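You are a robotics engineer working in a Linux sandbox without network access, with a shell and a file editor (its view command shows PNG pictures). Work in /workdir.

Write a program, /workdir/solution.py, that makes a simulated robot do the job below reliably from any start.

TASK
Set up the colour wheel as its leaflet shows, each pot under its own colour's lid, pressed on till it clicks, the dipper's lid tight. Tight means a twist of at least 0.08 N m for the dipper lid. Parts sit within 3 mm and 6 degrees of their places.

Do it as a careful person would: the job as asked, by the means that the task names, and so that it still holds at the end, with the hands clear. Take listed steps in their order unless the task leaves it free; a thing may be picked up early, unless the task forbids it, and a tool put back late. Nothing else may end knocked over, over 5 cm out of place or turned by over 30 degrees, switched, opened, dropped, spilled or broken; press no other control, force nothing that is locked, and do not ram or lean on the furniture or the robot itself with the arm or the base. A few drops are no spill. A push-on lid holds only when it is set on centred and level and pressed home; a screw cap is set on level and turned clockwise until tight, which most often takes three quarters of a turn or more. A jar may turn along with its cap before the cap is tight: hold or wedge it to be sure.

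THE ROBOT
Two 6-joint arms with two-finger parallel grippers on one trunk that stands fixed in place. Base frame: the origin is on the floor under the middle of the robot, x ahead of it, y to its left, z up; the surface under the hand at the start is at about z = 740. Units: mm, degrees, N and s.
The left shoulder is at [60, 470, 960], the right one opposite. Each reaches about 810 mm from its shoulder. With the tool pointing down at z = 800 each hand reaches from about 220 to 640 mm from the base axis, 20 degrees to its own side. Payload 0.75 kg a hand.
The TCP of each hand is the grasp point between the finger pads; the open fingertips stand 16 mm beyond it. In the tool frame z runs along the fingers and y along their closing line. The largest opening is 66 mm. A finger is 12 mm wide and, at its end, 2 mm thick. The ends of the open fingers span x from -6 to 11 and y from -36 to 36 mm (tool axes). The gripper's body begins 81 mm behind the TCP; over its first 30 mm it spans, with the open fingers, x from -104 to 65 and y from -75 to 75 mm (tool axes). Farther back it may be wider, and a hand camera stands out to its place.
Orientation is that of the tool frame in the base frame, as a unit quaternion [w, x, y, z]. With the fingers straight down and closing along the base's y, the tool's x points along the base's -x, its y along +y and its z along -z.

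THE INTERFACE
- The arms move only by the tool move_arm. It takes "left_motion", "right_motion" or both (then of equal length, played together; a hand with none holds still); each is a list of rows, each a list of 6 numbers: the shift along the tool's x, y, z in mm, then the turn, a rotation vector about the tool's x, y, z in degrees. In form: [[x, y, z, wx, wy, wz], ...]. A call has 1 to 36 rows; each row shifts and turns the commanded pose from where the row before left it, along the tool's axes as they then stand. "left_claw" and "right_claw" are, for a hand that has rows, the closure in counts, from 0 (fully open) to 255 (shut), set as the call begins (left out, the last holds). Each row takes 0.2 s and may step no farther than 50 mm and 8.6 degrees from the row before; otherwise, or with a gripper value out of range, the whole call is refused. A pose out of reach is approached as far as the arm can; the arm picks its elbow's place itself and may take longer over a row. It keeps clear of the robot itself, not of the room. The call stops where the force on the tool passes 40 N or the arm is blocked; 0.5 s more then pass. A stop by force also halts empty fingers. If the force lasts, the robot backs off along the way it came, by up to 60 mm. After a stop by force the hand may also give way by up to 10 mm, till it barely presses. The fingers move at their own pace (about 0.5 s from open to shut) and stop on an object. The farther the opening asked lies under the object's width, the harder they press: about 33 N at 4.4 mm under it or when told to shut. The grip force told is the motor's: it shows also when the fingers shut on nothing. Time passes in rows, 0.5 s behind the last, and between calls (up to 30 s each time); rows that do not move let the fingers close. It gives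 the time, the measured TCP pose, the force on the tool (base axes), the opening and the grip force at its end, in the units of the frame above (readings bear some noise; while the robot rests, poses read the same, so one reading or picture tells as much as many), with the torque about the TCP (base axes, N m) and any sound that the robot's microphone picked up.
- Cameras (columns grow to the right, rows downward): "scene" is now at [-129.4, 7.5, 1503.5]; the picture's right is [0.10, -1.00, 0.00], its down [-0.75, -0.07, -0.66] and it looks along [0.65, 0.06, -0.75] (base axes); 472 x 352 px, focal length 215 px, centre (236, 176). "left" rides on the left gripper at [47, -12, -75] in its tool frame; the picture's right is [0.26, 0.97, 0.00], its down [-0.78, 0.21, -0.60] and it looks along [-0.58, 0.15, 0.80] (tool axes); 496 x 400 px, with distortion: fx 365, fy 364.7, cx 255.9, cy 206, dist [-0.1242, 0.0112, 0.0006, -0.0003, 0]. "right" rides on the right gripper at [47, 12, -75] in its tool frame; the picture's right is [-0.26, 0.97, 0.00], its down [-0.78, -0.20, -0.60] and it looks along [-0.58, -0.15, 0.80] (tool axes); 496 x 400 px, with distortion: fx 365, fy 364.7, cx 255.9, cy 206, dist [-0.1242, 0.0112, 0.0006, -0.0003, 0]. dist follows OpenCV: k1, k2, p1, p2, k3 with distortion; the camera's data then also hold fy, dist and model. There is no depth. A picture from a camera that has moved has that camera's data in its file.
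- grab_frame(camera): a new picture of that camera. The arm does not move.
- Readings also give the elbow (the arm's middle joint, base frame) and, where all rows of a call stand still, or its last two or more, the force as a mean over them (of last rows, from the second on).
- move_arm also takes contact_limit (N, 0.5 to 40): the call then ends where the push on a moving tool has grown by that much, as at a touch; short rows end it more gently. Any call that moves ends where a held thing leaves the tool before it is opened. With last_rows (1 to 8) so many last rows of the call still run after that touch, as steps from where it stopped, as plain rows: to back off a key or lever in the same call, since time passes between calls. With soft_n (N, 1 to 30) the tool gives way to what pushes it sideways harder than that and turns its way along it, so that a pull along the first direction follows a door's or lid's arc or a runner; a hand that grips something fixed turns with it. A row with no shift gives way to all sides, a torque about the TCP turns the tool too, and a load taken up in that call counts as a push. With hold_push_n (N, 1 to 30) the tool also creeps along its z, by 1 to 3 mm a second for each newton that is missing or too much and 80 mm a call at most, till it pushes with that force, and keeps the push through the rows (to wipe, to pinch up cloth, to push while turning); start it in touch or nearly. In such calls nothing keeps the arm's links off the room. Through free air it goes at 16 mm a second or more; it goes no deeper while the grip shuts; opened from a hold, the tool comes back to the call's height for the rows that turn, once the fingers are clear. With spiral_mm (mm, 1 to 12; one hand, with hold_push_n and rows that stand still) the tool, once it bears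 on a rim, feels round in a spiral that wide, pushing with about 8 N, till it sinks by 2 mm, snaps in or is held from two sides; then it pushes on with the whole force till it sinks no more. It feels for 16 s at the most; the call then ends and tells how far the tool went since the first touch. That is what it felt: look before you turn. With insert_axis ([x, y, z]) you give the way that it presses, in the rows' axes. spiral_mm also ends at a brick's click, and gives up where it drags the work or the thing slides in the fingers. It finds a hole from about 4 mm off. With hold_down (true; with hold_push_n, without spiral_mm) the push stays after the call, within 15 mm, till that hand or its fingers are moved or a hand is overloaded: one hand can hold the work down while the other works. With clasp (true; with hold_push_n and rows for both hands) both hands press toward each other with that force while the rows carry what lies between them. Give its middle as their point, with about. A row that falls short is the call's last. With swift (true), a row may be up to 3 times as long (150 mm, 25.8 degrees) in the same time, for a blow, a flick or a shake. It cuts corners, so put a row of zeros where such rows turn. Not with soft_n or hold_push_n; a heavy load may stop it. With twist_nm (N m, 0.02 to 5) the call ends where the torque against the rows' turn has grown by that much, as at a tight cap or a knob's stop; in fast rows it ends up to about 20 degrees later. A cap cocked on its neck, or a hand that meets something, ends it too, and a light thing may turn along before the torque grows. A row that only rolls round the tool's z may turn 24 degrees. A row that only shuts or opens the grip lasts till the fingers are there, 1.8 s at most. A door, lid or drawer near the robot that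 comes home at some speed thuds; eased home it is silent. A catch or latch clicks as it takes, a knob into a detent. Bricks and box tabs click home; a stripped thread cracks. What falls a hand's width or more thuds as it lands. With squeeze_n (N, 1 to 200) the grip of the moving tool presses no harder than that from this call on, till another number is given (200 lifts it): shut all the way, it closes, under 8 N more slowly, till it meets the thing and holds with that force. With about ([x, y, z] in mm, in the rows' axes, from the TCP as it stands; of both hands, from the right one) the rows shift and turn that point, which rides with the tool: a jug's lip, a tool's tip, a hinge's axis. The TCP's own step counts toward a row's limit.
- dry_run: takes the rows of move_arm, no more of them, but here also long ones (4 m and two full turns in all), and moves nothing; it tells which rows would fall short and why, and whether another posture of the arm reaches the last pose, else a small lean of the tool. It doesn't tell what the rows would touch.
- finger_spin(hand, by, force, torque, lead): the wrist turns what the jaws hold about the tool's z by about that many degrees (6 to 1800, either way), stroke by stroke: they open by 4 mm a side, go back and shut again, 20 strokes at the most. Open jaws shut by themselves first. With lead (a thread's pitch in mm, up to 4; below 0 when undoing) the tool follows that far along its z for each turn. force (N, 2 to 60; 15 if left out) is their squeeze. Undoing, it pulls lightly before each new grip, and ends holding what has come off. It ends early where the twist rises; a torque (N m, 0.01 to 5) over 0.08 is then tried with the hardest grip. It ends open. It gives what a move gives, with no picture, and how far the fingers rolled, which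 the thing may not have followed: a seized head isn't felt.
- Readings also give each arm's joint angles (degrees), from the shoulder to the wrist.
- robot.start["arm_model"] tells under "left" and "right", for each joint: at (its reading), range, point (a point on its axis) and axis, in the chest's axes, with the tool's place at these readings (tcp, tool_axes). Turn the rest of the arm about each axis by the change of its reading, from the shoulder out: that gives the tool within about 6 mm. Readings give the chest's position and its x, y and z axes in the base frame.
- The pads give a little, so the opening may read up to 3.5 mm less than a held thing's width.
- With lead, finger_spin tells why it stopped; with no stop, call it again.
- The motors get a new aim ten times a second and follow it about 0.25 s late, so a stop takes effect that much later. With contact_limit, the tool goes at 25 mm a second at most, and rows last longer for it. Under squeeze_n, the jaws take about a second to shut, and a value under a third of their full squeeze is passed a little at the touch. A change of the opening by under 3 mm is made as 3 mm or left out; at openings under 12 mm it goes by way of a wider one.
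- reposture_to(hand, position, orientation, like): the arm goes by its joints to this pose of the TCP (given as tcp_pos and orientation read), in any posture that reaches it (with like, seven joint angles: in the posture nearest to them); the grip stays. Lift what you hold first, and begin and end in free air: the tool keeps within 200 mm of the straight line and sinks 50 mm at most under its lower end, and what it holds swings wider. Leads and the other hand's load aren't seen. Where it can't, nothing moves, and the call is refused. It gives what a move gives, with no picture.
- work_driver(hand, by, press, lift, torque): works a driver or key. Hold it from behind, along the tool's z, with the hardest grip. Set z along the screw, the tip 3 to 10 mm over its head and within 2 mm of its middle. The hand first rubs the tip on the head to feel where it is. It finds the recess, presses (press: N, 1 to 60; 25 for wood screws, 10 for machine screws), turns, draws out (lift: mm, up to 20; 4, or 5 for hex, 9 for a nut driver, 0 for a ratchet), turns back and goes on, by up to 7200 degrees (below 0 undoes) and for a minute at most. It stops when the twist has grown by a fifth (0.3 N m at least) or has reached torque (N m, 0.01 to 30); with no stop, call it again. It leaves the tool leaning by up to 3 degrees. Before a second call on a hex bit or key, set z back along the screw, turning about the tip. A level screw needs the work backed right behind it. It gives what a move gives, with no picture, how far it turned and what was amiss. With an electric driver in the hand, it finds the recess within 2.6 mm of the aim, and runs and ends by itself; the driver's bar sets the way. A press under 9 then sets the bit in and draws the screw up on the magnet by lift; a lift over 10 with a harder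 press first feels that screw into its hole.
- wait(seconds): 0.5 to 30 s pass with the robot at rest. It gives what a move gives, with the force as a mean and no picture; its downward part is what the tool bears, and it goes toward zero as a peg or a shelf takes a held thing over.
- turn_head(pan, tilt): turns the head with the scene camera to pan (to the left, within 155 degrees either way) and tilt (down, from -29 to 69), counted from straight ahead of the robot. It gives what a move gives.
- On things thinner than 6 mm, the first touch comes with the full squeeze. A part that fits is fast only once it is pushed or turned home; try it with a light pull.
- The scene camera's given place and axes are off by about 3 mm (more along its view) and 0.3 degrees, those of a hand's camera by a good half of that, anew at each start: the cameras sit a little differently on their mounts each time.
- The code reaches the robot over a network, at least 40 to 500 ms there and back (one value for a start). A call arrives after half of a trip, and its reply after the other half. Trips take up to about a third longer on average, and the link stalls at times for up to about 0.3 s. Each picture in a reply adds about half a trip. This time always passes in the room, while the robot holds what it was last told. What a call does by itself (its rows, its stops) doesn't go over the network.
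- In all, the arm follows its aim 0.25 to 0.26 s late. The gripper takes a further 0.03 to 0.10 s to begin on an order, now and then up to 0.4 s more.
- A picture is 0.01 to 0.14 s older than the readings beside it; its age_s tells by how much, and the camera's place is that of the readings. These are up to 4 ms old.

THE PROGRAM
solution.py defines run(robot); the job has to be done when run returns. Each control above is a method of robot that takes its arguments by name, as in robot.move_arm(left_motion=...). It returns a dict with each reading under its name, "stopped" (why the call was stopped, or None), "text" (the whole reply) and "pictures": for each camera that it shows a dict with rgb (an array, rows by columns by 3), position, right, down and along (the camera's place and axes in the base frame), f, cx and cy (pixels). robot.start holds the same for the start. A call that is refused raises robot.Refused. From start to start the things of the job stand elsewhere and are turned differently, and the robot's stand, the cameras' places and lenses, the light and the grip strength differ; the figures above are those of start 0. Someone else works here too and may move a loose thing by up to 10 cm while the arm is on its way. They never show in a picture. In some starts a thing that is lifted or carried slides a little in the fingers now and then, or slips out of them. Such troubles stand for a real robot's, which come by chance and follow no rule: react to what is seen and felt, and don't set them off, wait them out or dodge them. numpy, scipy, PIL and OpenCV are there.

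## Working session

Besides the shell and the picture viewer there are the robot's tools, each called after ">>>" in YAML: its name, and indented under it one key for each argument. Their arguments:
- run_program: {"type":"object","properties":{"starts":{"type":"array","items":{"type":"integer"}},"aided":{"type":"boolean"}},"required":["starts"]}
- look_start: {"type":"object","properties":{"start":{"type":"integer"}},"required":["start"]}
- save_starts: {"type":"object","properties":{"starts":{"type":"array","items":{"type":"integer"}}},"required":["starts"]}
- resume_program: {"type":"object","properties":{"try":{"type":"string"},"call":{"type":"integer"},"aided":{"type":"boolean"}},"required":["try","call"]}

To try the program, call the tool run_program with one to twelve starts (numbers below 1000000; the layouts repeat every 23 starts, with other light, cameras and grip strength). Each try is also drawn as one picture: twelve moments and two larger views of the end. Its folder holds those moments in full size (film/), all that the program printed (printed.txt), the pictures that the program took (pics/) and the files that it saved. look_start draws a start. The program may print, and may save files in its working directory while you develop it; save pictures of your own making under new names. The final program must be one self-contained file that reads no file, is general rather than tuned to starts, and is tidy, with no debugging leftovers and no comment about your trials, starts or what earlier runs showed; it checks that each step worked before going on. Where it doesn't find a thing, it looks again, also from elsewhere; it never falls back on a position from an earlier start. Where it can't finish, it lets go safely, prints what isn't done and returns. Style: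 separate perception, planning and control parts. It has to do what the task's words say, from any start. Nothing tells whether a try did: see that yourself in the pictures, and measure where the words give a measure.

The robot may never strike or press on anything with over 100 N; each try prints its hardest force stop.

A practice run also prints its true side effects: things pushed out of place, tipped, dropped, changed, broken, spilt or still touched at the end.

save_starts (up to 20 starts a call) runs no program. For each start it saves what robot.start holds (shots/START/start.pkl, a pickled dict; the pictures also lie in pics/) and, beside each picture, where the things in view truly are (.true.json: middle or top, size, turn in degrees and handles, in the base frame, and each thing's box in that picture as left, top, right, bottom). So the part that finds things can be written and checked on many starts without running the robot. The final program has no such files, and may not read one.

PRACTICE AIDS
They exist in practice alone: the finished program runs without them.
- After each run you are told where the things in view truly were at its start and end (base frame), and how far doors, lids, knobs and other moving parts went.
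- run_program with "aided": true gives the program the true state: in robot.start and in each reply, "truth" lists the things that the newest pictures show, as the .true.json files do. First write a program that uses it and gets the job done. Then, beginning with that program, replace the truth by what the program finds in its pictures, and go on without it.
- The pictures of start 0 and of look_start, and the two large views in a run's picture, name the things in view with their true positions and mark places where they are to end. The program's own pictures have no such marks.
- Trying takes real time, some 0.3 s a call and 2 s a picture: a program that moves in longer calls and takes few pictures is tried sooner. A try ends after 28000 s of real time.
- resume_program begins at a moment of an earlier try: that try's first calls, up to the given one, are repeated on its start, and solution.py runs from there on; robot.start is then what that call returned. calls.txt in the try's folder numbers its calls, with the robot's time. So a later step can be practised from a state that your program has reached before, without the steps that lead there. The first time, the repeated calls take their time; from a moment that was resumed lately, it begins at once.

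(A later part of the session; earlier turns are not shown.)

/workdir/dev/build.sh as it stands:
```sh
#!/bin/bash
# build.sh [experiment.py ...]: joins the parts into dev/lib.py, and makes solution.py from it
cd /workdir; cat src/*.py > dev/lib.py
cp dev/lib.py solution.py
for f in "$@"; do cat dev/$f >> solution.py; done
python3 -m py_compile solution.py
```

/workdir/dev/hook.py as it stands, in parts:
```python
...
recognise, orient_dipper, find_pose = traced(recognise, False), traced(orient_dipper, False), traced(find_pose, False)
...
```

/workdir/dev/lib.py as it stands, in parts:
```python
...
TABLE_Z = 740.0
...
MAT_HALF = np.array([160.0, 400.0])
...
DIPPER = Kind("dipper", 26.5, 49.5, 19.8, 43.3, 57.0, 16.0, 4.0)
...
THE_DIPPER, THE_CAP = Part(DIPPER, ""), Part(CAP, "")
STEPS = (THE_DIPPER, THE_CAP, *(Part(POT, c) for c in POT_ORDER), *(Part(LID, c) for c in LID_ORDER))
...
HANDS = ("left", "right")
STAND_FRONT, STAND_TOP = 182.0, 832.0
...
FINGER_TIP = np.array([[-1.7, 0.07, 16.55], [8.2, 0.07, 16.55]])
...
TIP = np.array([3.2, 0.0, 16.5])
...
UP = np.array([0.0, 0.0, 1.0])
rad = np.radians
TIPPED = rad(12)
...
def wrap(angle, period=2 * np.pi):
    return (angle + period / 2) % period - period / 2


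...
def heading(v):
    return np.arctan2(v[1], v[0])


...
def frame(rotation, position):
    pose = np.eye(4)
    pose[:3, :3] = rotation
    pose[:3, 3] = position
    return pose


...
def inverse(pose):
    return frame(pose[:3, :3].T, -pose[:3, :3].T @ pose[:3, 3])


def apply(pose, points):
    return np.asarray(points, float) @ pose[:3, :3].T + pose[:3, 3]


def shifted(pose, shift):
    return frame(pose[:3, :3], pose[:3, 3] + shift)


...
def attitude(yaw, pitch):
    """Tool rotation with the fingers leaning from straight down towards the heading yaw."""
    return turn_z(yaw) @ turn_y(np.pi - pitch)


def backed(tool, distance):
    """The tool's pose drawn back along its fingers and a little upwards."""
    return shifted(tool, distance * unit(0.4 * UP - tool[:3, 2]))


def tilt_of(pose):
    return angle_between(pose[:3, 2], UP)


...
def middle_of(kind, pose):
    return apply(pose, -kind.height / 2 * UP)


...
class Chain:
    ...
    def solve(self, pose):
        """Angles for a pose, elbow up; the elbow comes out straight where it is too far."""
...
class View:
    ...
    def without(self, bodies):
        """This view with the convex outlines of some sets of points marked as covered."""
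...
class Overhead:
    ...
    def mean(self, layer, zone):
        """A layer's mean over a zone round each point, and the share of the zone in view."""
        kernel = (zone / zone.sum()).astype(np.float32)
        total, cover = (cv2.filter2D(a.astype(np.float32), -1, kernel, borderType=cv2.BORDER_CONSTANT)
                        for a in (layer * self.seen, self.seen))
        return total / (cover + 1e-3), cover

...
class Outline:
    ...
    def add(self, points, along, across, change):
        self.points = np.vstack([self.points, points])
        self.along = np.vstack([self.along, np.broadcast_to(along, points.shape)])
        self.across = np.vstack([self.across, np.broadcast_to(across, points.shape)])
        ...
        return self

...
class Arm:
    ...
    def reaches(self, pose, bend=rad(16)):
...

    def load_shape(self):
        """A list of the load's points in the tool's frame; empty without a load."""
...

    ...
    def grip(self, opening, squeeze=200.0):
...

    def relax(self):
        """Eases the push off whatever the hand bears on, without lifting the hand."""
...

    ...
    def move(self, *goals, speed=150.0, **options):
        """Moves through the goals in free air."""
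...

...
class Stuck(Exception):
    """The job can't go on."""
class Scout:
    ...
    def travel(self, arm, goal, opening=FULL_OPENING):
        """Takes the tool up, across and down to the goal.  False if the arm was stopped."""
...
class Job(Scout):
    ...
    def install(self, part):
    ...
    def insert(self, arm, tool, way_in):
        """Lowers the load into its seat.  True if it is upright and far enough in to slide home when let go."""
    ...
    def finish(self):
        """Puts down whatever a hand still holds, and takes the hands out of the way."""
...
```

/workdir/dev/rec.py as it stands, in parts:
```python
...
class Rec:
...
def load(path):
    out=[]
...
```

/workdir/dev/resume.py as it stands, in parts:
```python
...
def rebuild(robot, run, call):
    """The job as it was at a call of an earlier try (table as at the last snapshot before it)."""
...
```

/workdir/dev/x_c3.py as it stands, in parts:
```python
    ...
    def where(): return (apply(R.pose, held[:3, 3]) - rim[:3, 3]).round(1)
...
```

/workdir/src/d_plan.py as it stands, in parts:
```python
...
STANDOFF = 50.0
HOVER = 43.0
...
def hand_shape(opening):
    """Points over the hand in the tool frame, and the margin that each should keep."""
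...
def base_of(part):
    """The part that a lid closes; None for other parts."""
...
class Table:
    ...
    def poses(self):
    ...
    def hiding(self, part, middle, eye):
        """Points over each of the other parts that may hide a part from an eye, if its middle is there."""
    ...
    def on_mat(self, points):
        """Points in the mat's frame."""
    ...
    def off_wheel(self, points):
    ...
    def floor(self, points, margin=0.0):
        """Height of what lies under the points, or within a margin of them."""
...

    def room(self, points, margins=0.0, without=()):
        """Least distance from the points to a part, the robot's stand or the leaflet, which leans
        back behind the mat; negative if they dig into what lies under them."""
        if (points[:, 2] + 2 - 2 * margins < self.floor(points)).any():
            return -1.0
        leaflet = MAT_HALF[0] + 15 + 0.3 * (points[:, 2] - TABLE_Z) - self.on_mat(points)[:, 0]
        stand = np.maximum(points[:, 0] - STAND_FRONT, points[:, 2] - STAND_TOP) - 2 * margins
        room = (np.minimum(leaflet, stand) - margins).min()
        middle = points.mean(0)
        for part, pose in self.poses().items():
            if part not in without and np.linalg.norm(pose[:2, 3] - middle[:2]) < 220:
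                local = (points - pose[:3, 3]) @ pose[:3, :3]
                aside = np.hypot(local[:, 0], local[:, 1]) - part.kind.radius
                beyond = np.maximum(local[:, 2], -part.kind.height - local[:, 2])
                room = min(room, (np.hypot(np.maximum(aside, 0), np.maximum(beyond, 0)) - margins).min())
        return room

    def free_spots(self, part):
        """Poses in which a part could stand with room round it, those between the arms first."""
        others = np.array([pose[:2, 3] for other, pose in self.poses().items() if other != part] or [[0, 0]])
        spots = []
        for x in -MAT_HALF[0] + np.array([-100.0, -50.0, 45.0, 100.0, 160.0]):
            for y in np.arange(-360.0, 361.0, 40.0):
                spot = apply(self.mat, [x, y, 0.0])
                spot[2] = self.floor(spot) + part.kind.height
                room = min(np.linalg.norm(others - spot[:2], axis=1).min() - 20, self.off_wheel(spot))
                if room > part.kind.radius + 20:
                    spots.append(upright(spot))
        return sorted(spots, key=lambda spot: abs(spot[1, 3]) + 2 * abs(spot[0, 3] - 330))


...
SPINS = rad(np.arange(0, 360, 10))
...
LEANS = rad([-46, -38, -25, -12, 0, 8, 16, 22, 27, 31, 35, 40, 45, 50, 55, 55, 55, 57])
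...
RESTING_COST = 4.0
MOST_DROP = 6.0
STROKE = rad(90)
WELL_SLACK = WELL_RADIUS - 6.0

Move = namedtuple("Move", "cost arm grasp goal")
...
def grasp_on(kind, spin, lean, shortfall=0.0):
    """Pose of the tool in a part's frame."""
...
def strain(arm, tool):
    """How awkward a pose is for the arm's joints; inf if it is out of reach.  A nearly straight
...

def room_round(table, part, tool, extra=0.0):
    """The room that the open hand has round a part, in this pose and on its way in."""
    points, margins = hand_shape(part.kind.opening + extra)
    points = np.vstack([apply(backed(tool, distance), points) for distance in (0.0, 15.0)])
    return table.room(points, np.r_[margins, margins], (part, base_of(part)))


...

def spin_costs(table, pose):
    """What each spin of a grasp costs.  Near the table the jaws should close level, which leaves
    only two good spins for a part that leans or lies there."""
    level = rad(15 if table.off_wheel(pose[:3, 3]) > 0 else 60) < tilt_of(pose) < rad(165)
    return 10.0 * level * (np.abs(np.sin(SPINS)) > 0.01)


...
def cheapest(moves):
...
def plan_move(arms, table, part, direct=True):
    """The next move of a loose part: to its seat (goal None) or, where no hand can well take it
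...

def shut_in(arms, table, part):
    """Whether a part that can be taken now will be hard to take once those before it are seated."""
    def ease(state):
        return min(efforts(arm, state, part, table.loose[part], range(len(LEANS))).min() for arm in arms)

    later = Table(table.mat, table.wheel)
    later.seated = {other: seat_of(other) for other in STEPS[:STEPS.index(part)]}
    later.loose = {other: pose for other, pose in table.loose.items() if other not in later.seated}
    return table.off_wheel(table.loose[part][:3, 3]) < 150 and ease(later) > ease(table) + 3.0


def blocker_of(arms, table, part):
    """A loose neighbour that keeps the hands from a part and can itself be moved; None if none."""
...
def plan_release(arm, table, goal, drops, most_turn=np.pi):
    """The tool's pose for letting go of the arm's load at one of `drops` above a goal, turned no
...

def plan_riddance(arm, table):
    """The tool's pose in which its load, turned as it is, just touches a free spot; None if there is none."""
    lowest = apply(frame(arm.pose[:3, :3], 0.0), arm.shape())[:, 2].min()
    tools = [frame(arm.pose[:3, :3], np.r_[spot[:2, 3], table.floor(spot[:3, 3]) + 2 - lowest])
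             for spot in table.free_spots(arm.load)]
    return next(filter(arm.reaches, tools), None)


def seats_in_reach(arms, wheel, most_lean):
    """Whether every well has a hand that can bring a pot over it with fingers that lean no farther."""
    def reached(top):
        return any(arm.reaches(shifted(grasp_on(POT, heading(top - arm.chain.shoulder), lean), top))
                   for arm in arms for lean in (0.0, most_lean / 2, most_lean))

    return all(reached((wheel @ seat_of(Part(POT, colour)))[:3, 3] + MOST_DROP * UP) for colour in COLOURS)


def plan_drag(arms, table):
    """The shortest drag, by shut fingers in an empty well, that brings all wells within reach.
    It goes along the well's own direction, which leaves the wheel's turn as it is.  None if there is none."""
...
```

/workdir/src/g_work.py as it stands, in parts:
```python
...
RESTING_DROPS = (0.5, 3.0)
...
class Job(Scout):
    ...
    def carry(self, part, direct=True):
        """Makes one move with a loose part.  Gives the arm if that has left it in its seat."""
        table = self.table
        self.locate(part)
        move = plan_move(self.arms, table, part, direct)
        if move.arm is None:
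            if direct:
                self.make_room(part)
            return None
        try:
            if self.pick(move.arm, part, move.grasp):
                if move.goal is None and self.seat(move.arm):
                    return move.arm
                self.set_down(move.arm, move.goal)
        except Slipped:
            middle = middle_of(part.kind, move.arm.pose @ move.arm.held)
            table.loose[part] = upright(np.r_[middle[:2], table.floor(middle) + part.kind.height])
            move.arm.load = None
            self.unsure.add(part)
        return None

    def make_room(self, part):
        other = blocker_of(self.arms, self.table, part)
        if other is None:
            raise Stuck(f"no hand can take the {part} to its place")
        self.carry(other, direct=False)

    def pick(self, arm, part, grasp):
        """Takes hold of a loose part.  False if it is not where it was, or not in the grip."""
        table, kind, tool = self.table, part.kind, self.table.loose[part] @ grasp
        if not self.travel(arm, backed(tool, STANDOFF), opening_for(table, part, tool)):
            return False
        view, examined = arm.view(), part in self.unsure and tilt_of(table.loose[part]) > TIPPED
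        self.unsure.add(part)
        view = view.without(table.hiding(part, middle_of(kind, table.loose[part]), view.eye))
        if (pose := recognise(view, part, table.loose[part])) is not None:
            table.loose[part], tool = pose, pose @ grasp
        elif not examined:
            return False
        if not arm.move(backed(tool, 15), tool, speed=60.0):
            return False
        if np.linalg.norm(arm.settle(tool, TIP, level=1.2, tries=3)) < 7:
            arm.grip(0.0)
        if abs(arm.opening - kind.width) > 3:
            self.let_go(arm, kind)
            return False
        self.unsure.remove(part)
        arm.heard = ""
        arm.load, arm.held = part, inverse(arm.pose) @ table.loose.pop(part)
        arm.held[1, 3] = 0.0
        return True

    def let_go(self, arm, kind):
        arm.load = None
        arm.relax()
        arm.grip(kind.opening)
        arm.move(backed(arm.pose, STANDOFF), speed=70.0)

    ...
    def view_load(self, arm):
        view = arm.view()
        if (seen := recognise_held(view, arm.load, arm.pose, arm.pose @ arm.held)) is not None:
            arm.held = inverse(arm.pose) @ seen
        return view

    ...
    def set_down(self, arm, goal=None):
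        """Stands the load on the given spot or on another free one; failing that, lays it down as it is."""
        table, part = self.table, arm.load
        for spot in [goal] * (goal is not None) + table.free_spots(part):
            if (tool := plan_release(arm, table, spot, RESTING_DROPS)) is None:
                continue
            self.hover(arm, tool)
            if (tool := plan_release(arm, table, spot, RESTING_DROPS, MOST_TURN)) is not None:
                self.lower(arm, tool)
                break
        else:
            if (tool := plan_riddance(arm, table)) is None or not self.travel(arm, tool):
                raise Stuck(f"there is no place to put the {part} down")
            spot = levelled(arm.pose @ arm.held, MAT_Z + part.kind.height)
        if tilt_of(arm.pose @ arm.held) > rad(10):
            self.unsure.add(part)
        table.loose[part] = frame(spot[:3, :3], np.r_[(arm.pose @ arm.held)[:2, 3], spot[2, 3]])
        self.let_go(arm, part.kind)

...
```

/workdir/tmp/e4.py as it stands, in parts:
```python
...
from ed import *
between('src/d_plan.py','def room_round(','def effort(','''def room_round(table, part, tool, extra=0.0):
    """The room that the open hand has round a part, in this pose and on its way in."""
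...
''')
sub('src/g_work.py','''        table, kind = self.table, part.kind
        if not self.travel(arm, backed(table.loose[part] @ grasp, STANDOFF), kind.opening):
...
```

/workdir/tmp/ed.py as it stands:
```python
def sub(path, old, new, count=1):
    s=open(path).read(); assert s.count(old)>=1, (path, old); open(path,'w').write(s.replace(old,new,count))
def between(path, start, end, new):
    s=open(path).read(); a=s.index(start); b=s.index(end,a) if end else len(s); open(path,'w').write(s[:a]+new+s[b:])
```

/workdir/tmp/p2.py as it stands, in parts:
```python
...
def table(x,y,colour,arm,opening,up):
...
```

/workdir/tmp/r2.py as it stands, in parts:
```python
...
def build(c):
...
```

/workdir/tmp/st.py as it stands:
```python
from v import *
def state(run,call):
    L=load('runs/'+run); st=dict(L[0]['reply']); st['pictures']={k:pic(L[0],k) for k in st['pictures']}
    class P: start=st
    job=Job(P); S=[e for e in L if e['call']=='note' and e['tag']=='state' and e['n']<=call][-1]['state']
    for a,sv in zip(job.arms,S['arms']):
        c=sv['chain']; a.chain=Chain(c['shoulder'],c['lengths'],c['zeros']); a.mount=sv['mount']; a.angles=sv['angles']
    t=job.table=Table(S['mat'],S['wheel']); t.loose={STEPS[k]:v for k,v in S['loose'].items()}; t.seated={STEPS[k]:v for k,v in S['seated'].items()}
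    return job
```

```bash
cd /workdir; cp -r src src_bak_043; cat > tmp/e1.py <<'EOF'
from ed import *
P='src/d_plan.py'; W='src/g_work.py'
between(P,'    def room(self, points','    def free_spots','''    def room(self, points, margins=0.0, without=None):
        """Least distance from the points to a part, the robot's stand or the leaflet, which leans back
        behind the mat; negative inside these, and -inf if the points dig into what lies under them."""
        if (points[:, 2] + 2 - 2 * margins < self.floor(points)).any():
            return -np.inf
        leaflet = MAT_HALF[0] + 15 + 0.3 * (points[:, 2] - TABLE_Z) - self.on_mat(points)[:, 0]
        stand = np.maximum(points[:, 0] - STAND_FRONT, points[:, 2] - STAND_TOP) - 2 * margins
        room = (np.minimum(leaflet, stand) - margins).min()
        middle = points.mean(0)
        for part, pose in self.poses().items():
            if part != without and np.linalg.norm(pose[:2, 3] - middle[:2]) < 220:
                local = (points - pose[:3, 3]) @ pose[:3, :3]
                radius = DIPPER.width / 2 if part is THE_DIPPER and part in self.seated else part.kind.radius
                aside = np.hypot(local[:, 0], local[:, 1]) - radius
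                beyond = np.maximum(local[:, 2], -part.kind.height - local[:, 2])
                distances = np.where(np.minimum(aside, beyond) > 0, np.hypot(aside, beyond), np.maximum(aside, beyond))
                room = min(room, (distances - margins).min())
        return room

''')
between(P,'def room_round','def spin_costs','''def room_round(table, part, tool, opening):
    """The room that the open hand has round a part, in this pose and on its way in."""
    points, margins = hand_shape(opening)
    points = np.vstack([apply(backed(tool, distance), points) for distance in (0.0, 15.0)])
    return table.room(points, np.r_[margins, margins], part)


def opening_for(table, part, tool):
    """The opening with which to come down on a part: the wider, the more room the hand has to spare."""
    usual = part.kind.opening
    openings = (usual + extra for extra, least in ((8.0, 4.0), (4.0, 4.0), (0.0, 1.0))
                if room_round(table, part, tool, usual + 2 * extra) > least)
    return next(openings, part.kind.width + LEAST_GAP)


def effort(arm, table, part, tool, tight=False):
    """How awkward it is to have the open hand round a part in this pose; inf if it can't be.  In a tight
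    spot the jaws are barely open, and the fingers may brush past the part's neighbours."""
    cost, off = strain(arm, tool), backed(tool, STANDOFF)
    if not (np.isfinite(cost) and arm.reaches(off) and arm.reaches(shifted(off, HOVER * UP))):
        return np.inf
    room = room_round(table, part, tool, part.kind.width + LEAST_GAP if tight else part.kind.opening)
    return cost + (max(0.0, 8 - room) / 2.5) ** 2 if room > (-5.0 if tight else 1.0) else np.inf


''')
sub(P,'MOST_DROP = 6.0\n','MOST_DROP = 6.0\nLEAST_GAP = 6.0\n')
sub(P,'def shut_in(','''def plan_rescue(arms, table, part):
    """A move that takes a part by its sides, at any slant and even off its middle, out of a tight spot."""
    kind, pose = part.kind, table.loose[part]
    central = [grasp_on(kind._replace(depth=kind.height / 2, inset=2.0), spin, lean) for spin in SPINS for lean in SPINS]
    grasps = [(shifted(grasp, aside * grasp[:3, 0]), (aside / 4) ** 2)
              for grasp in central if (pose @ grasp)[2, 2] < -0.4 for aside in range(-9, 10, 3)]
    return cheapest(Move(effort(arm, table, part, pose @ grasp, tight=True) + extra, arm, grasp, spot)
                    for spot in table.free_spots(part)[:1] for arm in arms for grasp, extra in grasps)


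def shut_in(''')
between(P,'def plan_riddance','def seats_in_reach','''def plan_riddance(arm, table):
    """The tool's pose in which its load just touches a free spot, turned so that it has the least way to
    topple; None if there is none."""
    def touching(spot, spin, lean):
        rotation = attitude(heading(spot - arm.chain.shoulder) + spin, lean)
        lowest = (np.vstack([FINGER_TIP, *arm.load_shape()]) @ rotation[2]).min()
        return frame(rotation, np.r_[spot[:2], table.floor(spot) + 1.0 - lowest])

    def cost(tool):
        tilt = tilt_of(tool @ arm.held)
        topple = wrap(tilt, np.pi if base_of(arm.load) else np.pi / 2)
        return effort(arm, table, arm.load, tool) + (topple / rad(10)) ** 2 + 3 * tilt

    best = min((touching(spot[:3, 3], spin, lean) for spot in table.free_spots(arm.load)
                for spin in (0.0, np.pi) for lean in np.unique(LEANS)), key=cost, default=None)
    return best if best is not None and np.isfinite(cost(best)) else None


''')
sub(W,'''        move = plan_move(self.arms, table, part, direct)
        if move.arm is None:
            if direct:
                self.make_room(part)
            return None
''','''        move = plan_move(self.arms, table, part, direct)
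        if move.arm is None and not direct:
            return None
        if move.arm is None and (other := blocker_of(self.arms, table, part)):
            return self.carry(other, direct=False)
        if move.arm is None and (move := plan_rescue(self.arms, table, part)).arm is None:
            raise Stuck(f"no hand can take the {part} to its place")
''')
between(W,'    def make_room','    def pick(','')
between(W,'        table, kind, tool = self.table, part.kind, self.table.loose[part] @ grasp','        self.unsure.add(part)','''        table, kind, pose = self.table, part.kind, self.table.loose[part]
        tool, opening = pose @ grasp, opening_for(table, part, pose @ grasp)
        if not self.travel(arm, backed(tool, STANDOFF), opening):
            return False
        examined = part in self.unsure and (tilt_of(pose) > TIPPED or table.off_wheel(pose[:3, 3]) < 0)
''')
sub(W,'''        view = view.without(table.hiding(part, middle_of(kind, table.loose[part]), view.eye))
        if (pose := recognise(view, part, table.loose[part])) is not None:
''','''        view = arm.view()
        view = view.without(table.hiding(part, middle_of(kind, pose), view.eye))
        if (pose := recognise(view, part, pose)) is not None:
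''')
sub(W,'''            self.let_go(arm, kind)
''','''            self.let_go(arm, opening)
''')
sub(W,'''    def let_go(self, arm, kind):
        arm.load = None
        arm.relax()
        arm.grip(kind.opening)''','''    def let_go(self, arm, opening):
        arm.load = None
        arm.relax()
        arm.grip(opening)''')
sub(W,'self.let_go(arm, part.kind)','self.let_go(arm, part.kind.opening)',2)
EOF
cd tmp && cp ed.py /tmp/ed.py && cd .. && PYTHONPATH=tmp python3 tmp/e1.py && dev/build.sh hook.py x_drop2.py && awk 'length>120{print FILENAME": "FNR}' src/*.py; cat > tmp/r3.py <<'EOF'
from r2 import *
for c in R:
    run,arms,t,part=build(c); t0=time.time()
    m0=plan_move(arms,t,part); t1=time.time()
    m=plan_rescue(arms,t,part); t2=time.time()
    print(run,part,'tilt %.0f'%np.degrees(tilt_of(t.loose[part])),'normal',m0.cost,'rescue %.1f'%m.cost,'%.0f %.0f s'%(t1-t0,t2-t1))
    if m.arm:
        tool=t.loose[part]@m.grasp
        print('    ',m.arm.hand,'room %.1f'%room_round(t,part,tool,part.kind.width+6),'open',opening_for(t,part,tool),'pitch %.0f'%np.degrees(np.arccos(-tool[2,2])),'tip',apply(m.grasp,TIP),'z',m.grasp[:3,2],'strain %.1f'%strain(m.arm,tool))
        a=m.arm; a.load=part; a.held=inverse(m.grasp); a.angles=a.chain.solve(shifted(tool,50*UP)); t.loose.pop(part)
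        ok=[s for s in t.free_spots(part) if plan_release(a,t,s,RESTING_DROPS) is not None]; t3=time.time()
        r=plan_riddance(a,t)
        print('     upright spots',len(ok),'%.0fs'%(t3-t2),'riddance',None if r is None else ((r@a.held)[:3,3],np.degrees(tilt_of(r@a.held)).round(),np.degrees(np.arccos(-r[2,2])).round()),'%.0fs'%(time.time()-t3))
EOF
python3 tmp/r3.py
```

```text
src/d_plan.py: 403
043_start0 blue lid tilt 0 normal inf rescue 22.8 0 1 s
     left room -2.2 open 37.5 pitch 20 tip [-5.21 -9.03 -3.33] z [-0.17 -0.3  -0.94] strain 0.9
     upright spots 45 2s riddance (array([340.12, -14.09, 751.57]), np.float64(2.0), np.float64(22.0)) 0s
043_start1 teal lid tilt 0 normal inf rescue 28.9 0 1 s
     right room -3.4 open 37.5 pitch 40 tip [10.   -1.76  0.91] z [ 0.63 -0.11 -0.77] strain 3.2
     upright spots 34 1s riddance (array([343.03, 126.93, 752.4 ]), np.float64(5.0), np.float64(35.0)) 0s
043_start1 orange lid tilt 90 normal inf rescue 15.3 1 1 s
     right room -1.4 open 37.5 pitch 28 tip [ 2.01  0.73 -4.97] z [ 0.88  0.32 -0.34] strain 0.7
     upright spots 0 1s riddance (array([ 333.5 , -199.55,  758.12]), np.float64(32.0), np.float64(38.0)) 0s
043_start2 teal lid tilt 133 normal inf rescue inf 1 0 s
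043_start3 pink lid tilt 90 normal inf rescue 12.2 1 1 s
     right room 1.0 open 37.5 pitch 44 tip [ 1.4   0.51 -3.67] z [0.72 0.26 0.64] strain 3.7
     upright spots 0 1s riddance (array([ 290.29, -208.65,  744.39]), np.float64(168.0), np.float64(38.0)) 0s
043_start3 yellow lid tilt 130 normal inf rescue 2.6 1 0 s
     right room 5.9 open 51.0 pitch 32 tip [ 1.4  -0.81 -3.6 ] z [ 0.81 -0.47  0.34] strain 1.4
     upright spots 0 1s riddance (array([348.73, 163.78, 749.23]), np.float64(150.0), np.float64(40.0)) 0s
043_start5 pink lid tilt 175 normal inf rescue 9.1 1 1 s
     right room 1.7 open 43.0 pitch 15 tip [-5.24  1.91 -3.95] z [-0.16  0.06  0.98] strain 0.5
     upright spots 0 1s riddance (array([ 441.44, -235.19,  753.57]), np.float64(178.0), np.float64(8.0)) 0s
042_start166 green lid tilt 35 normal inf rescue 10.6 0 0 s
     left room 2.9 open 43.0 pitch 46 tip [ 3.21 -2.69  0.67] z [ 0.72 -0.6  -0.34] strain 5.9
     upright spots 0 1s riddance (array([ 449.07, -115.77,  769.86]), np.float64(30.0), np.float64(40.0)) 0s
043_start2 yellow lid tilt 159 normal inf rescue 19.3 1 1 s
     left room -1.7 open 37.5 pitch 29 tip [ 0.    0.6  -2.65] z [-0.   -0.34  0.94] strain 4.3
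     upright spots 0 1s riddance (array([338.55,  65.1 , 743.25]), np.float64(172.0), np.float64(12.0)) 0s
```

```bash
cd /workdir; cat > tmp/e2.py <<'EOF'
from ed import *
P='src/d_plan.py'
between(P,'def plan_rescue','def shut_in(','''def plan_rescue(arms, table, part):
    """A move that takes a part out of a tight spot, with the fingers' very ends and at any slant."""
    pose, rotations = table.loose[part], [attitude(spin, lean) for spin in SPINS for lean in SPINS]
    grasps = [(frame(rotation, -depth * part.kind.height * UP - rotation @ (TIP + [aside, 0.0, -1.5])),
               (aside / 3) ** 2 + 10 * abs(depth - 0.5))
              for rotation in rotations if pose[2, :3] @ rotation[:, 2] < -0.4
              for depth in (0.3, 0.5, 0.7) for aside in range(-6, 7, 3)]
    return cheapest(Move(effort(arm, table, part, pose @ grasp, tight=True) + extra, arm, grasp, spot)
                    for spot in table.free_spots(part)[:1] for arm in arms for grasp, extra in grasps)


''')
EOF
PYTHONPATH=tmp python3 tmp/e2.py && dev/build.sh hook.py x_drop2.py && awk 'length>120{print FILENAME": "FNR}' src/*.py; python3 tmp/r3.py; wc -l tmp/c0.txt
```

```text
043_start0 blue lid tilt 0 normal inf rescue 23.7 0 2 s
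     left room -2.0 open 37.5 pitch 10 tip [-3.08 -5.34 -3.44] z [-0.09 -0.15 -0.98] strain 1.6
     upright spots 44 2s riddance (array([339.59, 144.82, 751.57]), np.float64(2.0), np.float64(8.0)) 0s
043_start1 teal lid tilt 0 normal inf rescue 28.5 0 1 s
     left room -3.8 open 37.5 pitch 40 tip [ 0.67  1.16 -8.08] z [-0.32 -0.56 -0.77] strain 5.3
     upright spots 49 1s riddance (array([ 346.95, -158.12,  752.4 ]), np.float64(5.0), np.float64(35.0)) 0s
043_start1 orange lid tilt 90 normal inf rescue 12.7 1 1 s
     right room -0.7 open 37.5 pitch 28 tip [ 1.32  0.48 -5.51] z [ 0.88  0.32 -0.34] strain 0.7
     upright spots 0 1s riddance (array([ 332.86, -200.19,  758.12]), np.float64(32.0), np.float64(38.0)) 0s
043_start2 teal lid tilt 133 normal inf rescue 11.0 1 1 s
     right room 4.3 open 37.5 pitch 48 tip [ 0.91 -1.08 -4.49] z [ 0.6  -0.72  0.34] strain 8.8
     upright spots 0 1s riddance (array([344.51, 185.22, 747.93]), np.float64(155.0), np.float64(45.0)) 0s
043_start3 pink lid tilt 90 normal inf rescue 10.8 1 1 s
     right room 1.1 open 37.5 pitch 36 tip [ 1.22  0.44 -4.25] z [0.81 0.3  0.5 ] strain 3.2
     upright spots 0 1s riddance (array([ 290.67, -208.22,  747.11]), np.float64(158.0), np.float64(38.0)) 0s
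043_start3 yellow lid tilt 130 normal inf rescue 1.7 1 1 s
     right room 6.7 open 51.0 pitch 32 tip [ 1.22 -0.7  -4.49] z [ 0.81 -0.47  0.34] strain 1.4
     upright spots 0 1s riddance (array([348.63, 163.54, 749.23]), np.float64(150.0), np.float64(40.0)) 0s
043_start5 pink lid tilt 175 normal inf rescue 9.8 1 2 s
     right room 2.2 open 43.0 pitch 15 tip [-5.8   2.11 -4.56] z [-0.16  0.06  0.98] strain 0.5
     upright spots 0 1s riddance (array([ 440.92, -235.52,  753.57]), np.float64(178.0), np.float64(8.0)) 0s
042_start166 green lid tilt 35 normal inf rescue 13.2 0 1 s
     left room 2.0 open 43.0 pitch 42 tip [ 2.11 -1.22 -0.69] z [ 0.81 -0.47 -0.34] strain 4.5
     upright spots 0 1s riddance (array([ 450.29, -117.6 ,  769.89]), np.float64(30.0), np.float64(40.0)) 0s
043_start2 yellow lid tilt 159 normal inf rescue 20.7 1 1 s
     left room -2.5 open 37.5 pitch 36 tip [-0.   -0.75 -3.7 ] z [-0.   -0.5   0.87] strain 2.9
     upright spots 0 1s riddance (array([343.68, -62.22, 743.25]), np.float64(172.0), np.float64(22.0)) 0s
71 tmp/c0.txt
```

```bash
cd /workdir; cat dev/resume.py; ls dev; cat dev/build.sh; for f in dev/x_res*.py dev/x.py; do echo "== $f"; cat $f; done 2>/dev/null | head -80; python3 tmp/k1.py 043_start0 043_start1 043_start2 043_start3 043_start5 | cut -c1-200
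```

```text
import sys
sys.path.insert(0, '/workdir/dev')
from rec import load, pic
def rebuild(robot, run, call):
    """The job as it was at a call of an earlier try (table as at the last snapshot before it)."""
    L = [e for e in load('/workdir/runs/' + run) if e.get('n', 0) <= call]
    st = dict(L[0]['reply']); st['pictures'] = {k: pic(L[0], k) for k in st['pictures']}
    class Proxy:
        start = st
        def __getattr__(s, name): return getattr(robot, name)
    job = Job(Proxy())
    S = [e for e in L if e['call'] == 'note' and e['tag'] == 'state'][-1]['state']
    for a, saved in zip(job.arms, S['arms']):
        for e in L:
            if e['call'] == 'move_arm' and a.hand + '_motion' in e['args']:
                for r in e['args'][a.hand + '_motion']: a.command = a.command @ frame(turn(rad(r[3:])), r[:3])
                a._take(e['reply'])
                if e['reply']['stopped']: a.command = a.read_chain.pose(a.angles)
        c = saved['chain']; a.chain = Chain(c['shoulder'], c['lengths'], c['zeros'])
        a.mount, a.bias, a.play, a.heard = saved['mount'], saved['bias'], saved['play'], ''
    job.table = Table(S['mat'], S['wheel'])
    job.table.loose = {STEPS[k]: v for k, v in S['loose'].items()}
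    job.table.seated = {STEPS[k]: v for k, v in S['seated'].items()}
    job.done = [STEPS[k] for k in S['done']]
    job.out = {a for a in job.arms if np.linalg.norm(a.pose[:3, 3] - parking(a)[:3, 3]) > 40}
    return job
__pycache__
build.sh
cam.py
common.py
fit0.py
hook.py
kin.py
lib.py
rec.py
resume.py
x_c1.py
x_c2.py
x_c3.py
x_c4.py
x_cal.py
x_d1.py
x_data.py
x_dims.py
x_drop.py
x_drop2.py
x_id.py
x_lim.py
x_o1.py
x_r1.py
x_r2.py
x_r3.py
x_w1.py
#!/bin/bash
# build.sh [experiment.py ...]: joins the parts into dev/lib.py, and makes solution.py from it
cd /workdir; cat src/*.py > dev/lib.py
cp dev/lib.py solution.py
for f in "$@"; do cat dev/$f >> solution.py; done
python3 -m py_compile solution.py
== dev/x_res*.py
== dev/x.py

 043_start0 444 DROP green lid [554.  104.5 839.9] ------------------------STUCK  too long
 043_start0 695 DROP teal lid [477.6 187.3 812.7] -- F[478. 182.5 762.3]<1.1@-18 P(0.0,L,8) END 743 
 043_start0 782 DROP blue lid [469.7 101.7 846.3]  -- F[526.4 97.8 779.7]<0.7@16 P(inf,None,None) P(inf,None,None) P(inf,None,None) P(inf,None,None) STUCK  no hand can take the blue lid to its place (
 043_start0 816 DROP purple lid [438.6  58.5 834.8]   F[439.5 59.9 795.4]<0.4@-139 P(0.0,L,8) END 848 
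 043_start0 860 DROP pink lid [436.6 -12.4 821.9]   F[423.4 -19.4 770.2]<41.3@-135 P(2.5,R,16) END 896 
 043_start0 908 DROP red lid [512.2 -33.3 826.9]  -- F[518.1 -60.7 751.6]<177.3@23 P(13.7,R,-135,via)  F[ 486.8 -172.2 751. ]<176.4@25 P(13.9,R,-135,via)  F[ 498.7 -178.5 768. ]<90.2@119 P(13.3,R,55,v
 043_start0 1032 DROP orange lid [548.4   2.1 845.1]  --------- F[726.1 206.8 768.1]<141.7@178 P(12.5,L,-90,via) PICK-NO  F[746.9 228.5 750.5]<137.4@178 P(inf,None,None) P(inf,None,None) P(inf,None,No
 043_start0 1155 DROP yellow lid [599.3  93.  827.2]  -- F[601.  91.8 779.8]<0.7@-13 P(1.8,L,27) INSERT-NO END 1234 
 043_start1 493 DROP green lid [571.9 100.  822.3] --- F[597.1 127.7 752.4]<177.8@-102 P(14.4,L,-128,via)  F[442.6 128.2 767.2]<90.9@-149 P(12.4,L,40,via) P(0.5,L,22) END 599 
 043_start1 640 DROP teal lid [512.7  73.  843.3] ----- F[397.3 -14.3 765.1]<61.7@-0 P(12.1,R,55,via) PICK-NO --- F[547.  19.7 780. ]<1.6@26 P(inf,None,None) P(inf,None,None) P(inf,None,None) P(inf,No
 043_start1 740 DROP blue lid [440.2  62.7 839.1]   F[437.  65.2 787.4]<52.3@160 P(2.2,L,22) END 777 
 043_start1 789 DROP purple lid [435.8   5.8 835.8]   F[441.2  8.9 795.8]<0.8@154 P(0.0,R,16) END 826 
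 043_start1 837 DROP pink lid [458.7 -40.5 822.9]   F[461. -38.8 784.9]<174.3@-8 P(13.2,R,-135,via)  F[351.  -5.9 739.5]<178.8@-27 P(14.8,R,-135,via) --P(12.5,R,55,via) P(1.1,R,8) END 950 
 043_start1 1095 DROP red lid [ 537.1 -127.1  823.5]  -- F[ 540.2 -127.  761.7]<3.7@24 P(0.0,R,16) END 1143 
 043_start1 1154 DROP orange lid [553.8 -42.8 840.1]  -- F[510.4 -39. 785.1]<91.2@-130 P(inf,None,None) P(inf,None,None) P(inf,None,None) STUCK  no hand can take the orange lid to its place ([515.0, -
 043_start1 1186 DROP yellow lid [564.5 -15.2 826.8]   F[564.9 -20.8 782.3]<127.7@-107 P(29.6,R,-75,via)  F[332.5 93.3 756.6]<90.4@-120 P(22.0,L,-46,via) P(6.8,L,31) END 1267 
 043_start2 451 DROP green lid [558.3 103.2 848.2] ------------- F[566.4 72.5 783.1]<117.3@-58 P(24.5,L,140,via)  F[326.2 87.1 739.3]<176.6@-31 P(14.2,L,-135,via)  F[549. 301.5 768.6]<90.3@-120 P(13.3
 043_start2 706 DROP teal lid [505.2 142.1 838.1] --- F[607.4 17.5 762.4]<132.8@158 P(inf,None,None) P(inf,None,None) P(inf,None,None) P(inf,None,None) STUCK  no hand can take the teal lid to its plac
 043_start2 748 DROP blue lid [444.  115.7 821.9]  -- F[406.3 143.7 751.7]<177.6@-12 P(13.1,R,-135,via)  F[ 438.6 -180.4 767.1]<90.0@121 P(11.2,R,45,via) P(0.0,L,0) END 843 
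 043_start2 856 DROP purple lid [382.1  27.8 814.2]  ---- F[324.2 28.7 741.3]<175.9@-173 P(14.4,R,-135,via)  F[ 440.3 -179.4 766.9]<90.2@121 P(11.2,R,45,via) P(0.0,L,0) END 972 
 043_start2 989 DROP pink lid [452.2 -12.2 839.7]  -- F[434.7 -36.3 751.7]<177.0@29 P(14.7,R,-135,via)  F[ 437.6 -141.3 767.2]<90.0@119 P(12.8,R,-38,via) P(0.0,L,16) END 1094 
 043_start2 1109 DROP red lid [506.1 -79.9 819. ]  -- F[507.7 -79.7 761. ]<0.5@4 P(0.5,R,22) END 1161 
 043_start2 1174 DROP orange lid [549.4   0.2 833.6]  -- F[522.1 -66.4 761.8]<0.7@6 P(5.0,R,31) END 1223 
 043_start2 1256 DROP yellow lid [576.7  57.1 833.6]  -- F[589.4 20.6 774.8]<158.6@-11 P(inf,None,None) P(inf,None,None) STUCK  no hand can take the yellow lid to its place ([590.0, 21.0, 779.0], 158,
 043_start3 536 DROP green lid [552.6  14.3 837.5] --- F[545.3 43.1 768.5]<178.4@-38 P(19.8,L,-128,via)  F[444. 117.4 768.1]<90.7@-150 P(14.3,L,40,via) P(2.7,L,27) END 635 
 043_start3 648 DROP teal lid [508.6  20.8 828.5] -- F[489.4 -7.9 769.9]<176.5@-174 P(20.5,L,140,via)  F[339.4 -3.2 755.2]<91.3@52 P(13.1,L,55,via)  F[442.8 78.1 751.1]<175.2@-27 P(13.8,L,-135,via)  F
 043_start3 803 DROP blue lid [425.6  24.2 820.2]  --- F[388.5 60.7 746.5]<151.1@-2 P(10.1,L,-128,via)  F[426.2 114.3 751.8]<176.5@-43 P(13.9,L,-135,via)  F[441.8 159.9 768.2]<90.2@-120 P(12.5,L,55,vi
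 043_start3 942 DROP purple lid [437.7 -45.9 847.7]  ------------------------STUCK  too long
 043_start3 1202 DROP pink lid [472.8 -80.7 834.4]   F[493.4 -65.1 785.9]<89.8@94 P(inf,None,None) P(inf,None,None) P(inf,None,None) P(inf,None,None) STUCK  no hand can take the pink lid to its place 
 043_start3 1218 DROP red lid [ 511.2 -120.2  833.4]  -- F[ 520.6 -178.9 751.4]<175.8@-1 P(14.0,R,-135,via)  F[ 496.5 -282.6 767.9]<90.3@121 P(12.6,R,55,via) P(0.0,R,8) END 1318 
 043_start3 1330 DROP orange lid [ 574.3 -121.9  829.4]  --- F[ 597.6 -150.3 751.9]<178.3@-10 P(14.5,R,-128,via)  F[ 550.4 -306.5 751.1]<176.0@15 P(14.4,R,-128,via)  F[ 564.1 -317.3 768.9]<90.2@119 P(
 043_start3 1467 DROP yellow lid [575.5 -68.3 826.8]  --- F[615.1 -65.9 764.4]<129.7@158 P(inf,None,None) P(inf,None,None) P(inf,None,None) STUCK  no hand can take the yellow lid to its place ([618.0,
 043_start5 513 DROP green lid [562.8  57.7 844.2]  F[565.5 56.4 796.4]<0.3@18 P(1.1,L,22) END 546 
 043_start5 580 DROP teal lid [520.   73.7 846.6]  -- F[536.  44. 787.4]<60.0@92 P(23.8,L,-60,via)  F[ 356.9 -107.9 755.8]<89.4@121 P(11.2,R,45,via) P(0.4,L,16) END 676 
 043_start5 689 DROP blue lid [460.9  53.4 838. ]  -- F[433.7 51.8 778.5]<0.4@98 P(0.0,L,8) PICK-NO  F[433.9 51.6 778.6]<0.0@-26 P(0.0,L,8) END 756 
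 043_start5 772 DROP purple lid [449.8   6.  846.5]   F[450.3  8. 795.7]<0.3@103 P(0.0,R,16) END 811 
 043_start5 822 DROP pink lid [471.8 -38.8 821.4]  -- F[500.7 -27.4 768.7]<174.8@48 P(inf,None,None) P(inf,None,None) P(inf,None,None) P(inf,None,None) STUCK  no hand can take the pink lid to its plac
 043_start5 855 DROP red lid [521.7 -62.8 830.6]  --- F[ 650.9 -163.8 761.2]<0.4@-136 P(1.8,R,27) END 913 
 043_start5 925 DROP orange lid [571.9 -63.6 836.3]   F[574.7 -66.5 787.1]<51.1@-65 P(3.3,R,27) END 959 
 043_start5 990 DROP yellow lid [579.9  18.7 824.1]  ---- F[596.6 104.4 751.6]<179.3@-77 P(14.7,L,-128,via)  F[338.5 137. 755.3]<89.8@-120 P(22.7,L,-38,via) P(8.5,L,35) END 1102 
```

```bash
cd /workdir; cat dev/x_r3.py; python3 - <<'EOF'
import sys; sys.path.insert(0,'tmp')
from st import *
for run,n in (('043_start0',810),('043_start1',735),('043_start1',1172),('043_start2',730),('043_start3',1210),('043_start3',1490),('043_start5',845),('042_start166',509),('043_start2',1275)):
    L=load('runs/'+run)
    S=[e for e in L if e['call']=='note' and e['tag']=='state' and e['n']<=n+40]
    print(run,n,[(e['n'],str(STEPS[e['part']])) for e in S[-4:]])
EOF
grep -n "STUCK" runs/043_start[01235]/trace.txt runs/042_start166/trace.txt | cut -c1-150; tail -5 runs/042_start166/trace.txt
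```

```text
np.set_printoptions(precision=2, suppress=True, linewidth=200)
def run(robot):
    job=rebuild(robot,'017_start10',469); a=job.arms[1]; t=job.table; part=Part(POT,'teal'); t.loose.pop(part,None)
    out=open('id.txt','w')
    def jog(change,kick=1.0):
        way=np.where(change!=0,np.sign(change),a.way)
        aims=a.read_chain.solve(a.command)+change+(way-a.way)*a.play*kick; a.way=way
        a.send([a.read_chain.pose(aims)])
    for lean in (16,27):
      for colour in ('teal','yellow','red','purple','green','orange'):
        a.load,a.held=part,inverse(grasp_on(POT,0,rad(lean)))
        seat=t.seat(Part(POT,colour)); t2=Table(t.mat,t.wheel)
        tool=plan_release(a,t2,shifted(seat,55*UP),(0.0,))
        if tool is None: continue
        point=apply(a.held,-34*UP); rdir=unit((tool[:3,3]-a.chain.shoulder)*[1,1,0]); tdir=np.cross(UP,rdir)
        txt='%s %d bend %.0f'%(colour,lean,np.degrees(a.chain.solve(tool)[2]))
        for mode in 'ABAB':
            a.move(hovering(tool),speed=110.0); n=0
            if mode=='A':
                above=shifted(tool,2.5*UP); a.move(shifted(tool,26*UP),above,speed=60.0); a.settle(above,point)
                a.move(shifted(tool,-3*UP),speed=20.0,learn=False); e=apply(a.pose,point)-apply(tool,point)
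            else:
                down=np.eye(6)[1]; lev=a.levers(a.chain.solve(tool),point)[:,1]; lev=lev/-lev[2]
                above=shifted(tool,-5*lev); path=a.trace([shifted(tool,26*UP),above],60.0); a.way=a.lead(path)[1]; a.follow(path)
                for n in range(6):
                    levers=a.levers(a.angles,point); change=np.zeros(6)
                    change[[0,1,4]]=np.linalg.solve(levers[:,[0,1,4]],apply(tool,point)-apply(a.pose,point))
                    size=np.abs(change)*np.linalg.norm(levers,axis=0)
                    if np.hypot(size[0],size[4])<0.6 or n==5: break
                    jog(np.where(size>0.35,change,0)*(1-down))
                h=apply(a.pose,point)[2]-apply(tool,point)[2]
                jog(down*(change[1]+3/abs(levers[2,1])))
                e=apply(a.pose,point)-apply(tool,point); z=e[2]; e=e+lev*z; e[2]=z
                txt+=' [n%d h%.1f]'%(n,h)
            txt+=' %s r%5.1f t%5.1f z%5.1f |'%(mode,e@rdir,e@tdir,e[2])
        print(txt,file=out)
043_start0 810 [(782, 'blue lid'), (803, 'purple lid'), (816, 'purple lid'), (848, 'pink lid')]
043_start1 735 [(640, 'teal lid'), (693, 'teal lid'), (726, 'blue lid'), (740, 'blue lid')]
043_start1 1172 [(1154, 'orange lid'), (1174, 'yellow lid'), (1186, 'yellow lid'), (1211, 'yellow lid')]
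043_start2 730 [(691, 'teal lid'), (706, 'teal lid'), (733, 'blue lid'), (748, 'blue lid')]
043_start3 1210 [(1187, 'pink lid'), (1202, 'pink lid'), (1208, 'red lid'), (1218, 'red lid')]
043_start3 1490 [(1399, 'orange lid'), (1420, 'orange lid'), (1454, 'yellow lid'), (1467, 'yellow lid')]
043_start5 845 [(811, 'pink lid'), (822, 'pink lid'), (843, 'red lid'), (855, 'red lid')]
042_start166 509 [(429, 'purple pot'), (452, 'green lid'), (471, 'green lid'), (488, 'green lid')]
043_start2 1275 [(1174, 'orange lid'), (1223, 'yellow lid'), (1241, 'yellow lid'), (1256, 'yellow lid')]
runs/043_start0/trace.txt:409: 680  note STUCK too long
runs/043_start0/trace.txt:497: 803  note STUCK no hand can take the blue lid to its place ([529.0, 98.0, 774.0], 2, 122.0)
runs/043_start0/trace.txt:709:1120  note STUCK no hand can take the orange lid to its place ([160.0, -357.0, 756.0], 90, -168.0)
runs/043_start1/trace.txt:469: 726  note STUCK no hand can take the teal lid to its place
runs/043_start1/trace.txt:740:1174  note STUCK no hand can take the orange lid to its place ([515.0, -34.0, 786.0], 90, 139.0)
runs/043_start2/trace.txt:480: 733  note STUCK no hand can take the teal lid to its place
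runs/043_start2/trace.txt:832:1276  note STUCK no hand can take the yellow lid to its place ([590.0, 21.0, 779.0], 158, 123.0)
runs/043_start3/trace.txt:709:1187  note STUCK too long
runs/043_start3/trace.txt:730:1208  note STUCK no hand can take the pink lid to its place ([493.0, -69.0, 786.0], 90, 3.0)
runs/043_start3/trace.txt:919:1494  note STUCK no hand can take the yellow lid to its place ([618.0, -66.0, 767.0], 131, 10.0)
runs/043_start5/trace.txt:618: 843  note STUCK no hand can take the pink lid to its place ([493.0, -25.0, 775.0], 178, -138.0)
 509    plan green lid [625.3  29.1 762.5]<141.7@-171 Move(inf None lean None goal None)
 509    > make_room green lid
 509     plan green lid [625.3  29.1 762.5]<141.7@-171 Move(inf None lean None goal None)
 509     plan green lid [625.3  29.1 762.5]<141.7@-171 Move(inf None lean None goal None)
 509     plan green lid [625.3  29.1 762.5]<141.7@-171 Move(inf None lean None goal None)
```

```bash
cd /workdir; cat > dev/x_r4.py <<'EOF'

CASES = [('043_start0', 782), ('043_start1', 693), ('043_start1', 1154), ('043_start2', 706), ('043_start2', 1256), ('043_start3', 1202), ('043_start3', 1467), ('043_start5', 822), ('042_start166', 488)]
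def _run(robot):
    for name, call in CASES:
        L = [e for e in load('/workdir/runs/' + name) if e.get('n', 0) <= call]
        last = [e for e in L if e['call'] == 'move_arm'][-1]['reply']
        if all(np.allclose(last[h + '_tcp_pos'], robot.start[h + '_tcp_pos'], atol=1.5) for h in HANDS): break
    else: print('no case'); return
    job = rebuild(robot, name, call)
    part = STEPS[[e for e in L if e['call'] == 'note' and e['tag'] == 'state'][-1]['part']]
    job.unsure.add(part); print(name, call, part)
    try: job.install(part); print('installed')
    except Stuck as e: print('stuck', e)
    finally: job.finish()
EOF
dev/build.sh hook.py resume.py x_r4.py; sed -n 780,783p runs/043_start0/calls.txt | cut -c1-150; grep -n "^ 78[0-3]" runs/043_start0/trace.txt | cut -c1-160
```

```text
780 1254.6 s move_arm
781 1254.6 s grab_frame
782 1255.7 s move_arm
783 1256.9 s move_arm
477: 781     < recognise blue lid [468.1 102.8 836.8]<0.5@-29 = [468.  102.7 836.3]<0.5@-27 ([471.0, 103.0, 831.0], 1, -40.0)
478: 781     < hover L [460.8 107.7 805.2]<172.1@-28 = 
479: 781     wheel True [-0.4 -0.6 -0. ] 0.0
480: 781     < recognise blue pot [458.9 108.1 791.2]<0.1@-1 [3.  3.  0.5 0.  0.  0. ] = [459.3 107.8 791.1]<0.4@2 ([462.0, 108.0, 774.0], 0, 150.0)
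481: 781     < check_seat L = True
482: 782     note DROP blue lid [469.7 101.7 846.3] ([529.0, 98.0, 774.0], 2, 122.0)
483: 782     SLIP
484: 782   < carry = None
485: 782   > carry blue lid
```

>>> resume_program:
  try: "043_start0"
  call: 782
  aided: true

```text
start 0: the program ran to its end; ended at 1371 s after 74 calls; force stops 0; side effects: none; picture: runs/044_start0/film.png
truly, at the start (base frame, mm): colour wheel disc middle [510.0, 60.0, 760.0], turned -90.0 degrees; yellow paint pot middle [450.0, 260.0, 769.0], turned -123.0 degrees; orange paint pot middle [628.0, 281.0, 769.0], turned -147.0 degrees; red paint pot middle [454.0, 404.0, 769.0], turned -104.0 degrees; pink paint pot middle [653.0, 107.0, 769.0], turned -71.0 degrees; purple paint pot middle [399.0, 198.0, 769.0], turned -167.0 degrees; blue paint pot middle [400.0, 396.0, 769.0], turned 170.0 degrees; teal paint pot middle [438.0, 317.0, 769.0], turned 11.0 degrees; green paint pot middle [344.0, 302.0, 757.0], turned 43.0 degrees; water dipper middle [639.0, 360.0, 777.0], turned 64.0 degrees; yellow pot lid middle [326.0, -266.0, 745.0], turned -18.0 degrees; orange pot lid middle [443.0, -296.0, 757.0], turned 68.0 degrees; red pot lid middle [645.0, -132.0, 757.0], turned -36.0 degrees; pink pot lid middle [388.0, -81.0, 753.0], turned 71.0 degrees; purple pot lid middle [542.0, -81.0, 757.0], turned 103.0 degrees; blue pot lid middle [433.0, -156.0, 757.0], turned -90.0 degrees
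truly, at the end (base frame, mm): colour wheel disc middle [510.0, 60.0, 760.0], turned -90.0 degrees; yellow paint pot middle [579.0, 59.0, 774.0], turned -93.0 degrees; orange paint pot middle [559.0, 11.0, 774.0], turned -170.0 degrees; red paint pot middle [511.0, -9.0, 774.0], turned 165.0 degrees; pink paint pot middle [462.0, 11.0, 774.0], turned -61.0 degrees; purple paint pot middle [442.0, 60.0, 774.0], turned -176.0 degrees; blue paint pot middle [462.0, 107.0, 774.0], turned 149.0 degrees; teal paint pot middle [510.0, 128.0, 774.0], turned -10.0 degrees; green paint pot middle [559.0, 108.0, 774.0], turned 79.0 degrees; water dipper middle [511.0, 59.0, 782.0], turned 30.0 degrees; yellow pot lid middle [326.0, -266.0, 745.0], turned -18.0 degrees; orange pot lid middle [443.0, -296.0, 757.0], turned 68.0 degrees; red pot lid middle [645.0, -132.0, 757.0], turned -36.0 degrees; pink pot lid middle [388.0, -81.0, 753.0], turned 71.0 degrees; purple pot lid middle [542.0, -81.0, 757.0], turned 103.0 degrees; blue pot lid middle [462.0, 107.0, 790.0], turned 94.0 degrees
043_start0 782 blue lid
installed
calls 74 cpu 17
```

>>> resume_program:
  try: "043_start1"
  call: 693
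  aided: true

```text
start 1: the program ran to its end; ended at 2758 s after 787 calls; force stops 0; side effects: none; picture: runs/045_start1/film.png
truly, at the start (base frame, mm): colour wheel disc middle [510.0, 10.0, 760.0], turned -90.0 degrees; yellow paint pot middle [380.0, 12.0, 757.0], turned -96.0 degrees; orange paint pot middle [651.0, 188.0, 769.0], turned -71.0 degrees; red paint pot middle [448.0, 196.0, 769.0], turned 104.0 degrees; pink paint pot middle [569.0, 226.0, 769.0], turned -90.0 degrees; purple paint pot middle [354.0, 272.0, 757.0], turned 89.0 degrees; blue paint pot middle [440.0, 277.0, 769.0], turned -152.0 degrees; teal paint pot middle [506.0, 218.0, 769.0], turned 82.0 degrees; green paint pot middle [444.0, 347.0, 769.0], turned 143.0 degrees; water dipper middle [623.0, 329.0, 777.0], turned 30.0 degrees; yellow pot lid middle [504.0, -269.0, 757.0], turned 128.0 degrees; orange pot lid middle [374.0, -303.0, 745.0], turned 36.0 degrees; red pot lid middle [654.0, -165.0, 757.0], turned 63.0 degrees; pink pot lid middle [472.0, -154.0, 757.0], turned 1.0 degrees; purple pot lid middle [560.0, -129.0, 757.0], turned 7.0 degrees; blue pot lid middle [433.0, -206.0, 757.0], turned -90.0 degrees
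truly, at the end (base frame, mm): colour wheel disc middle [511.0, 9.0, 760.0], turned -90.0 degrees; yellow paint pot middle [579.0, 9.0, 774.0], turned -36.0 degrees; red paint pot middle [511.0, -59.0, 774.0], turned 24.0 degrees; pink paint pot middle [462.0, -39.0, 774.0], turned -99.0 degrees; purple paint pot middle [442.0, 10.0, 774.0], turned 89.0 degrees; blue paint pot middle [462.0, 58.0, 774.0], turned -152.0 degrees; teal paint pot middle [510.0, 77.0, 774.0], turned 72.0 degrees; water dipper middle [499.0, -20.0, 794.0], turned 87.0 degrees; yellow pot lid middle [504.0, -269.0, 757.0], turned 128.0 degrees; orange pot lid middle [374.0, -303.0, 745.0], turned 36.0 degrees; red pot lid middle [654.0, -165.0, 757.0], turned 63.0 degrees; pink pot lid middle [472.0, -154.0, 757.0], turned 1.0 degrees; purple pot lid middle [560.0, -129.0, 757.0], turned 7.0 degrees; blue pot lid middle [433.0, -206.0, 757.0], turned -90.0 degrees; teal pot lid middle [552.0, 24.0, 774.0], turned 143.0 degrees; green pot lid middle [559.0, 57.0, 790.0], turned 131.0 degrees
043_start1 693 teal lid
stuck the teal lid could not be found
calls 787 cpu 511
```

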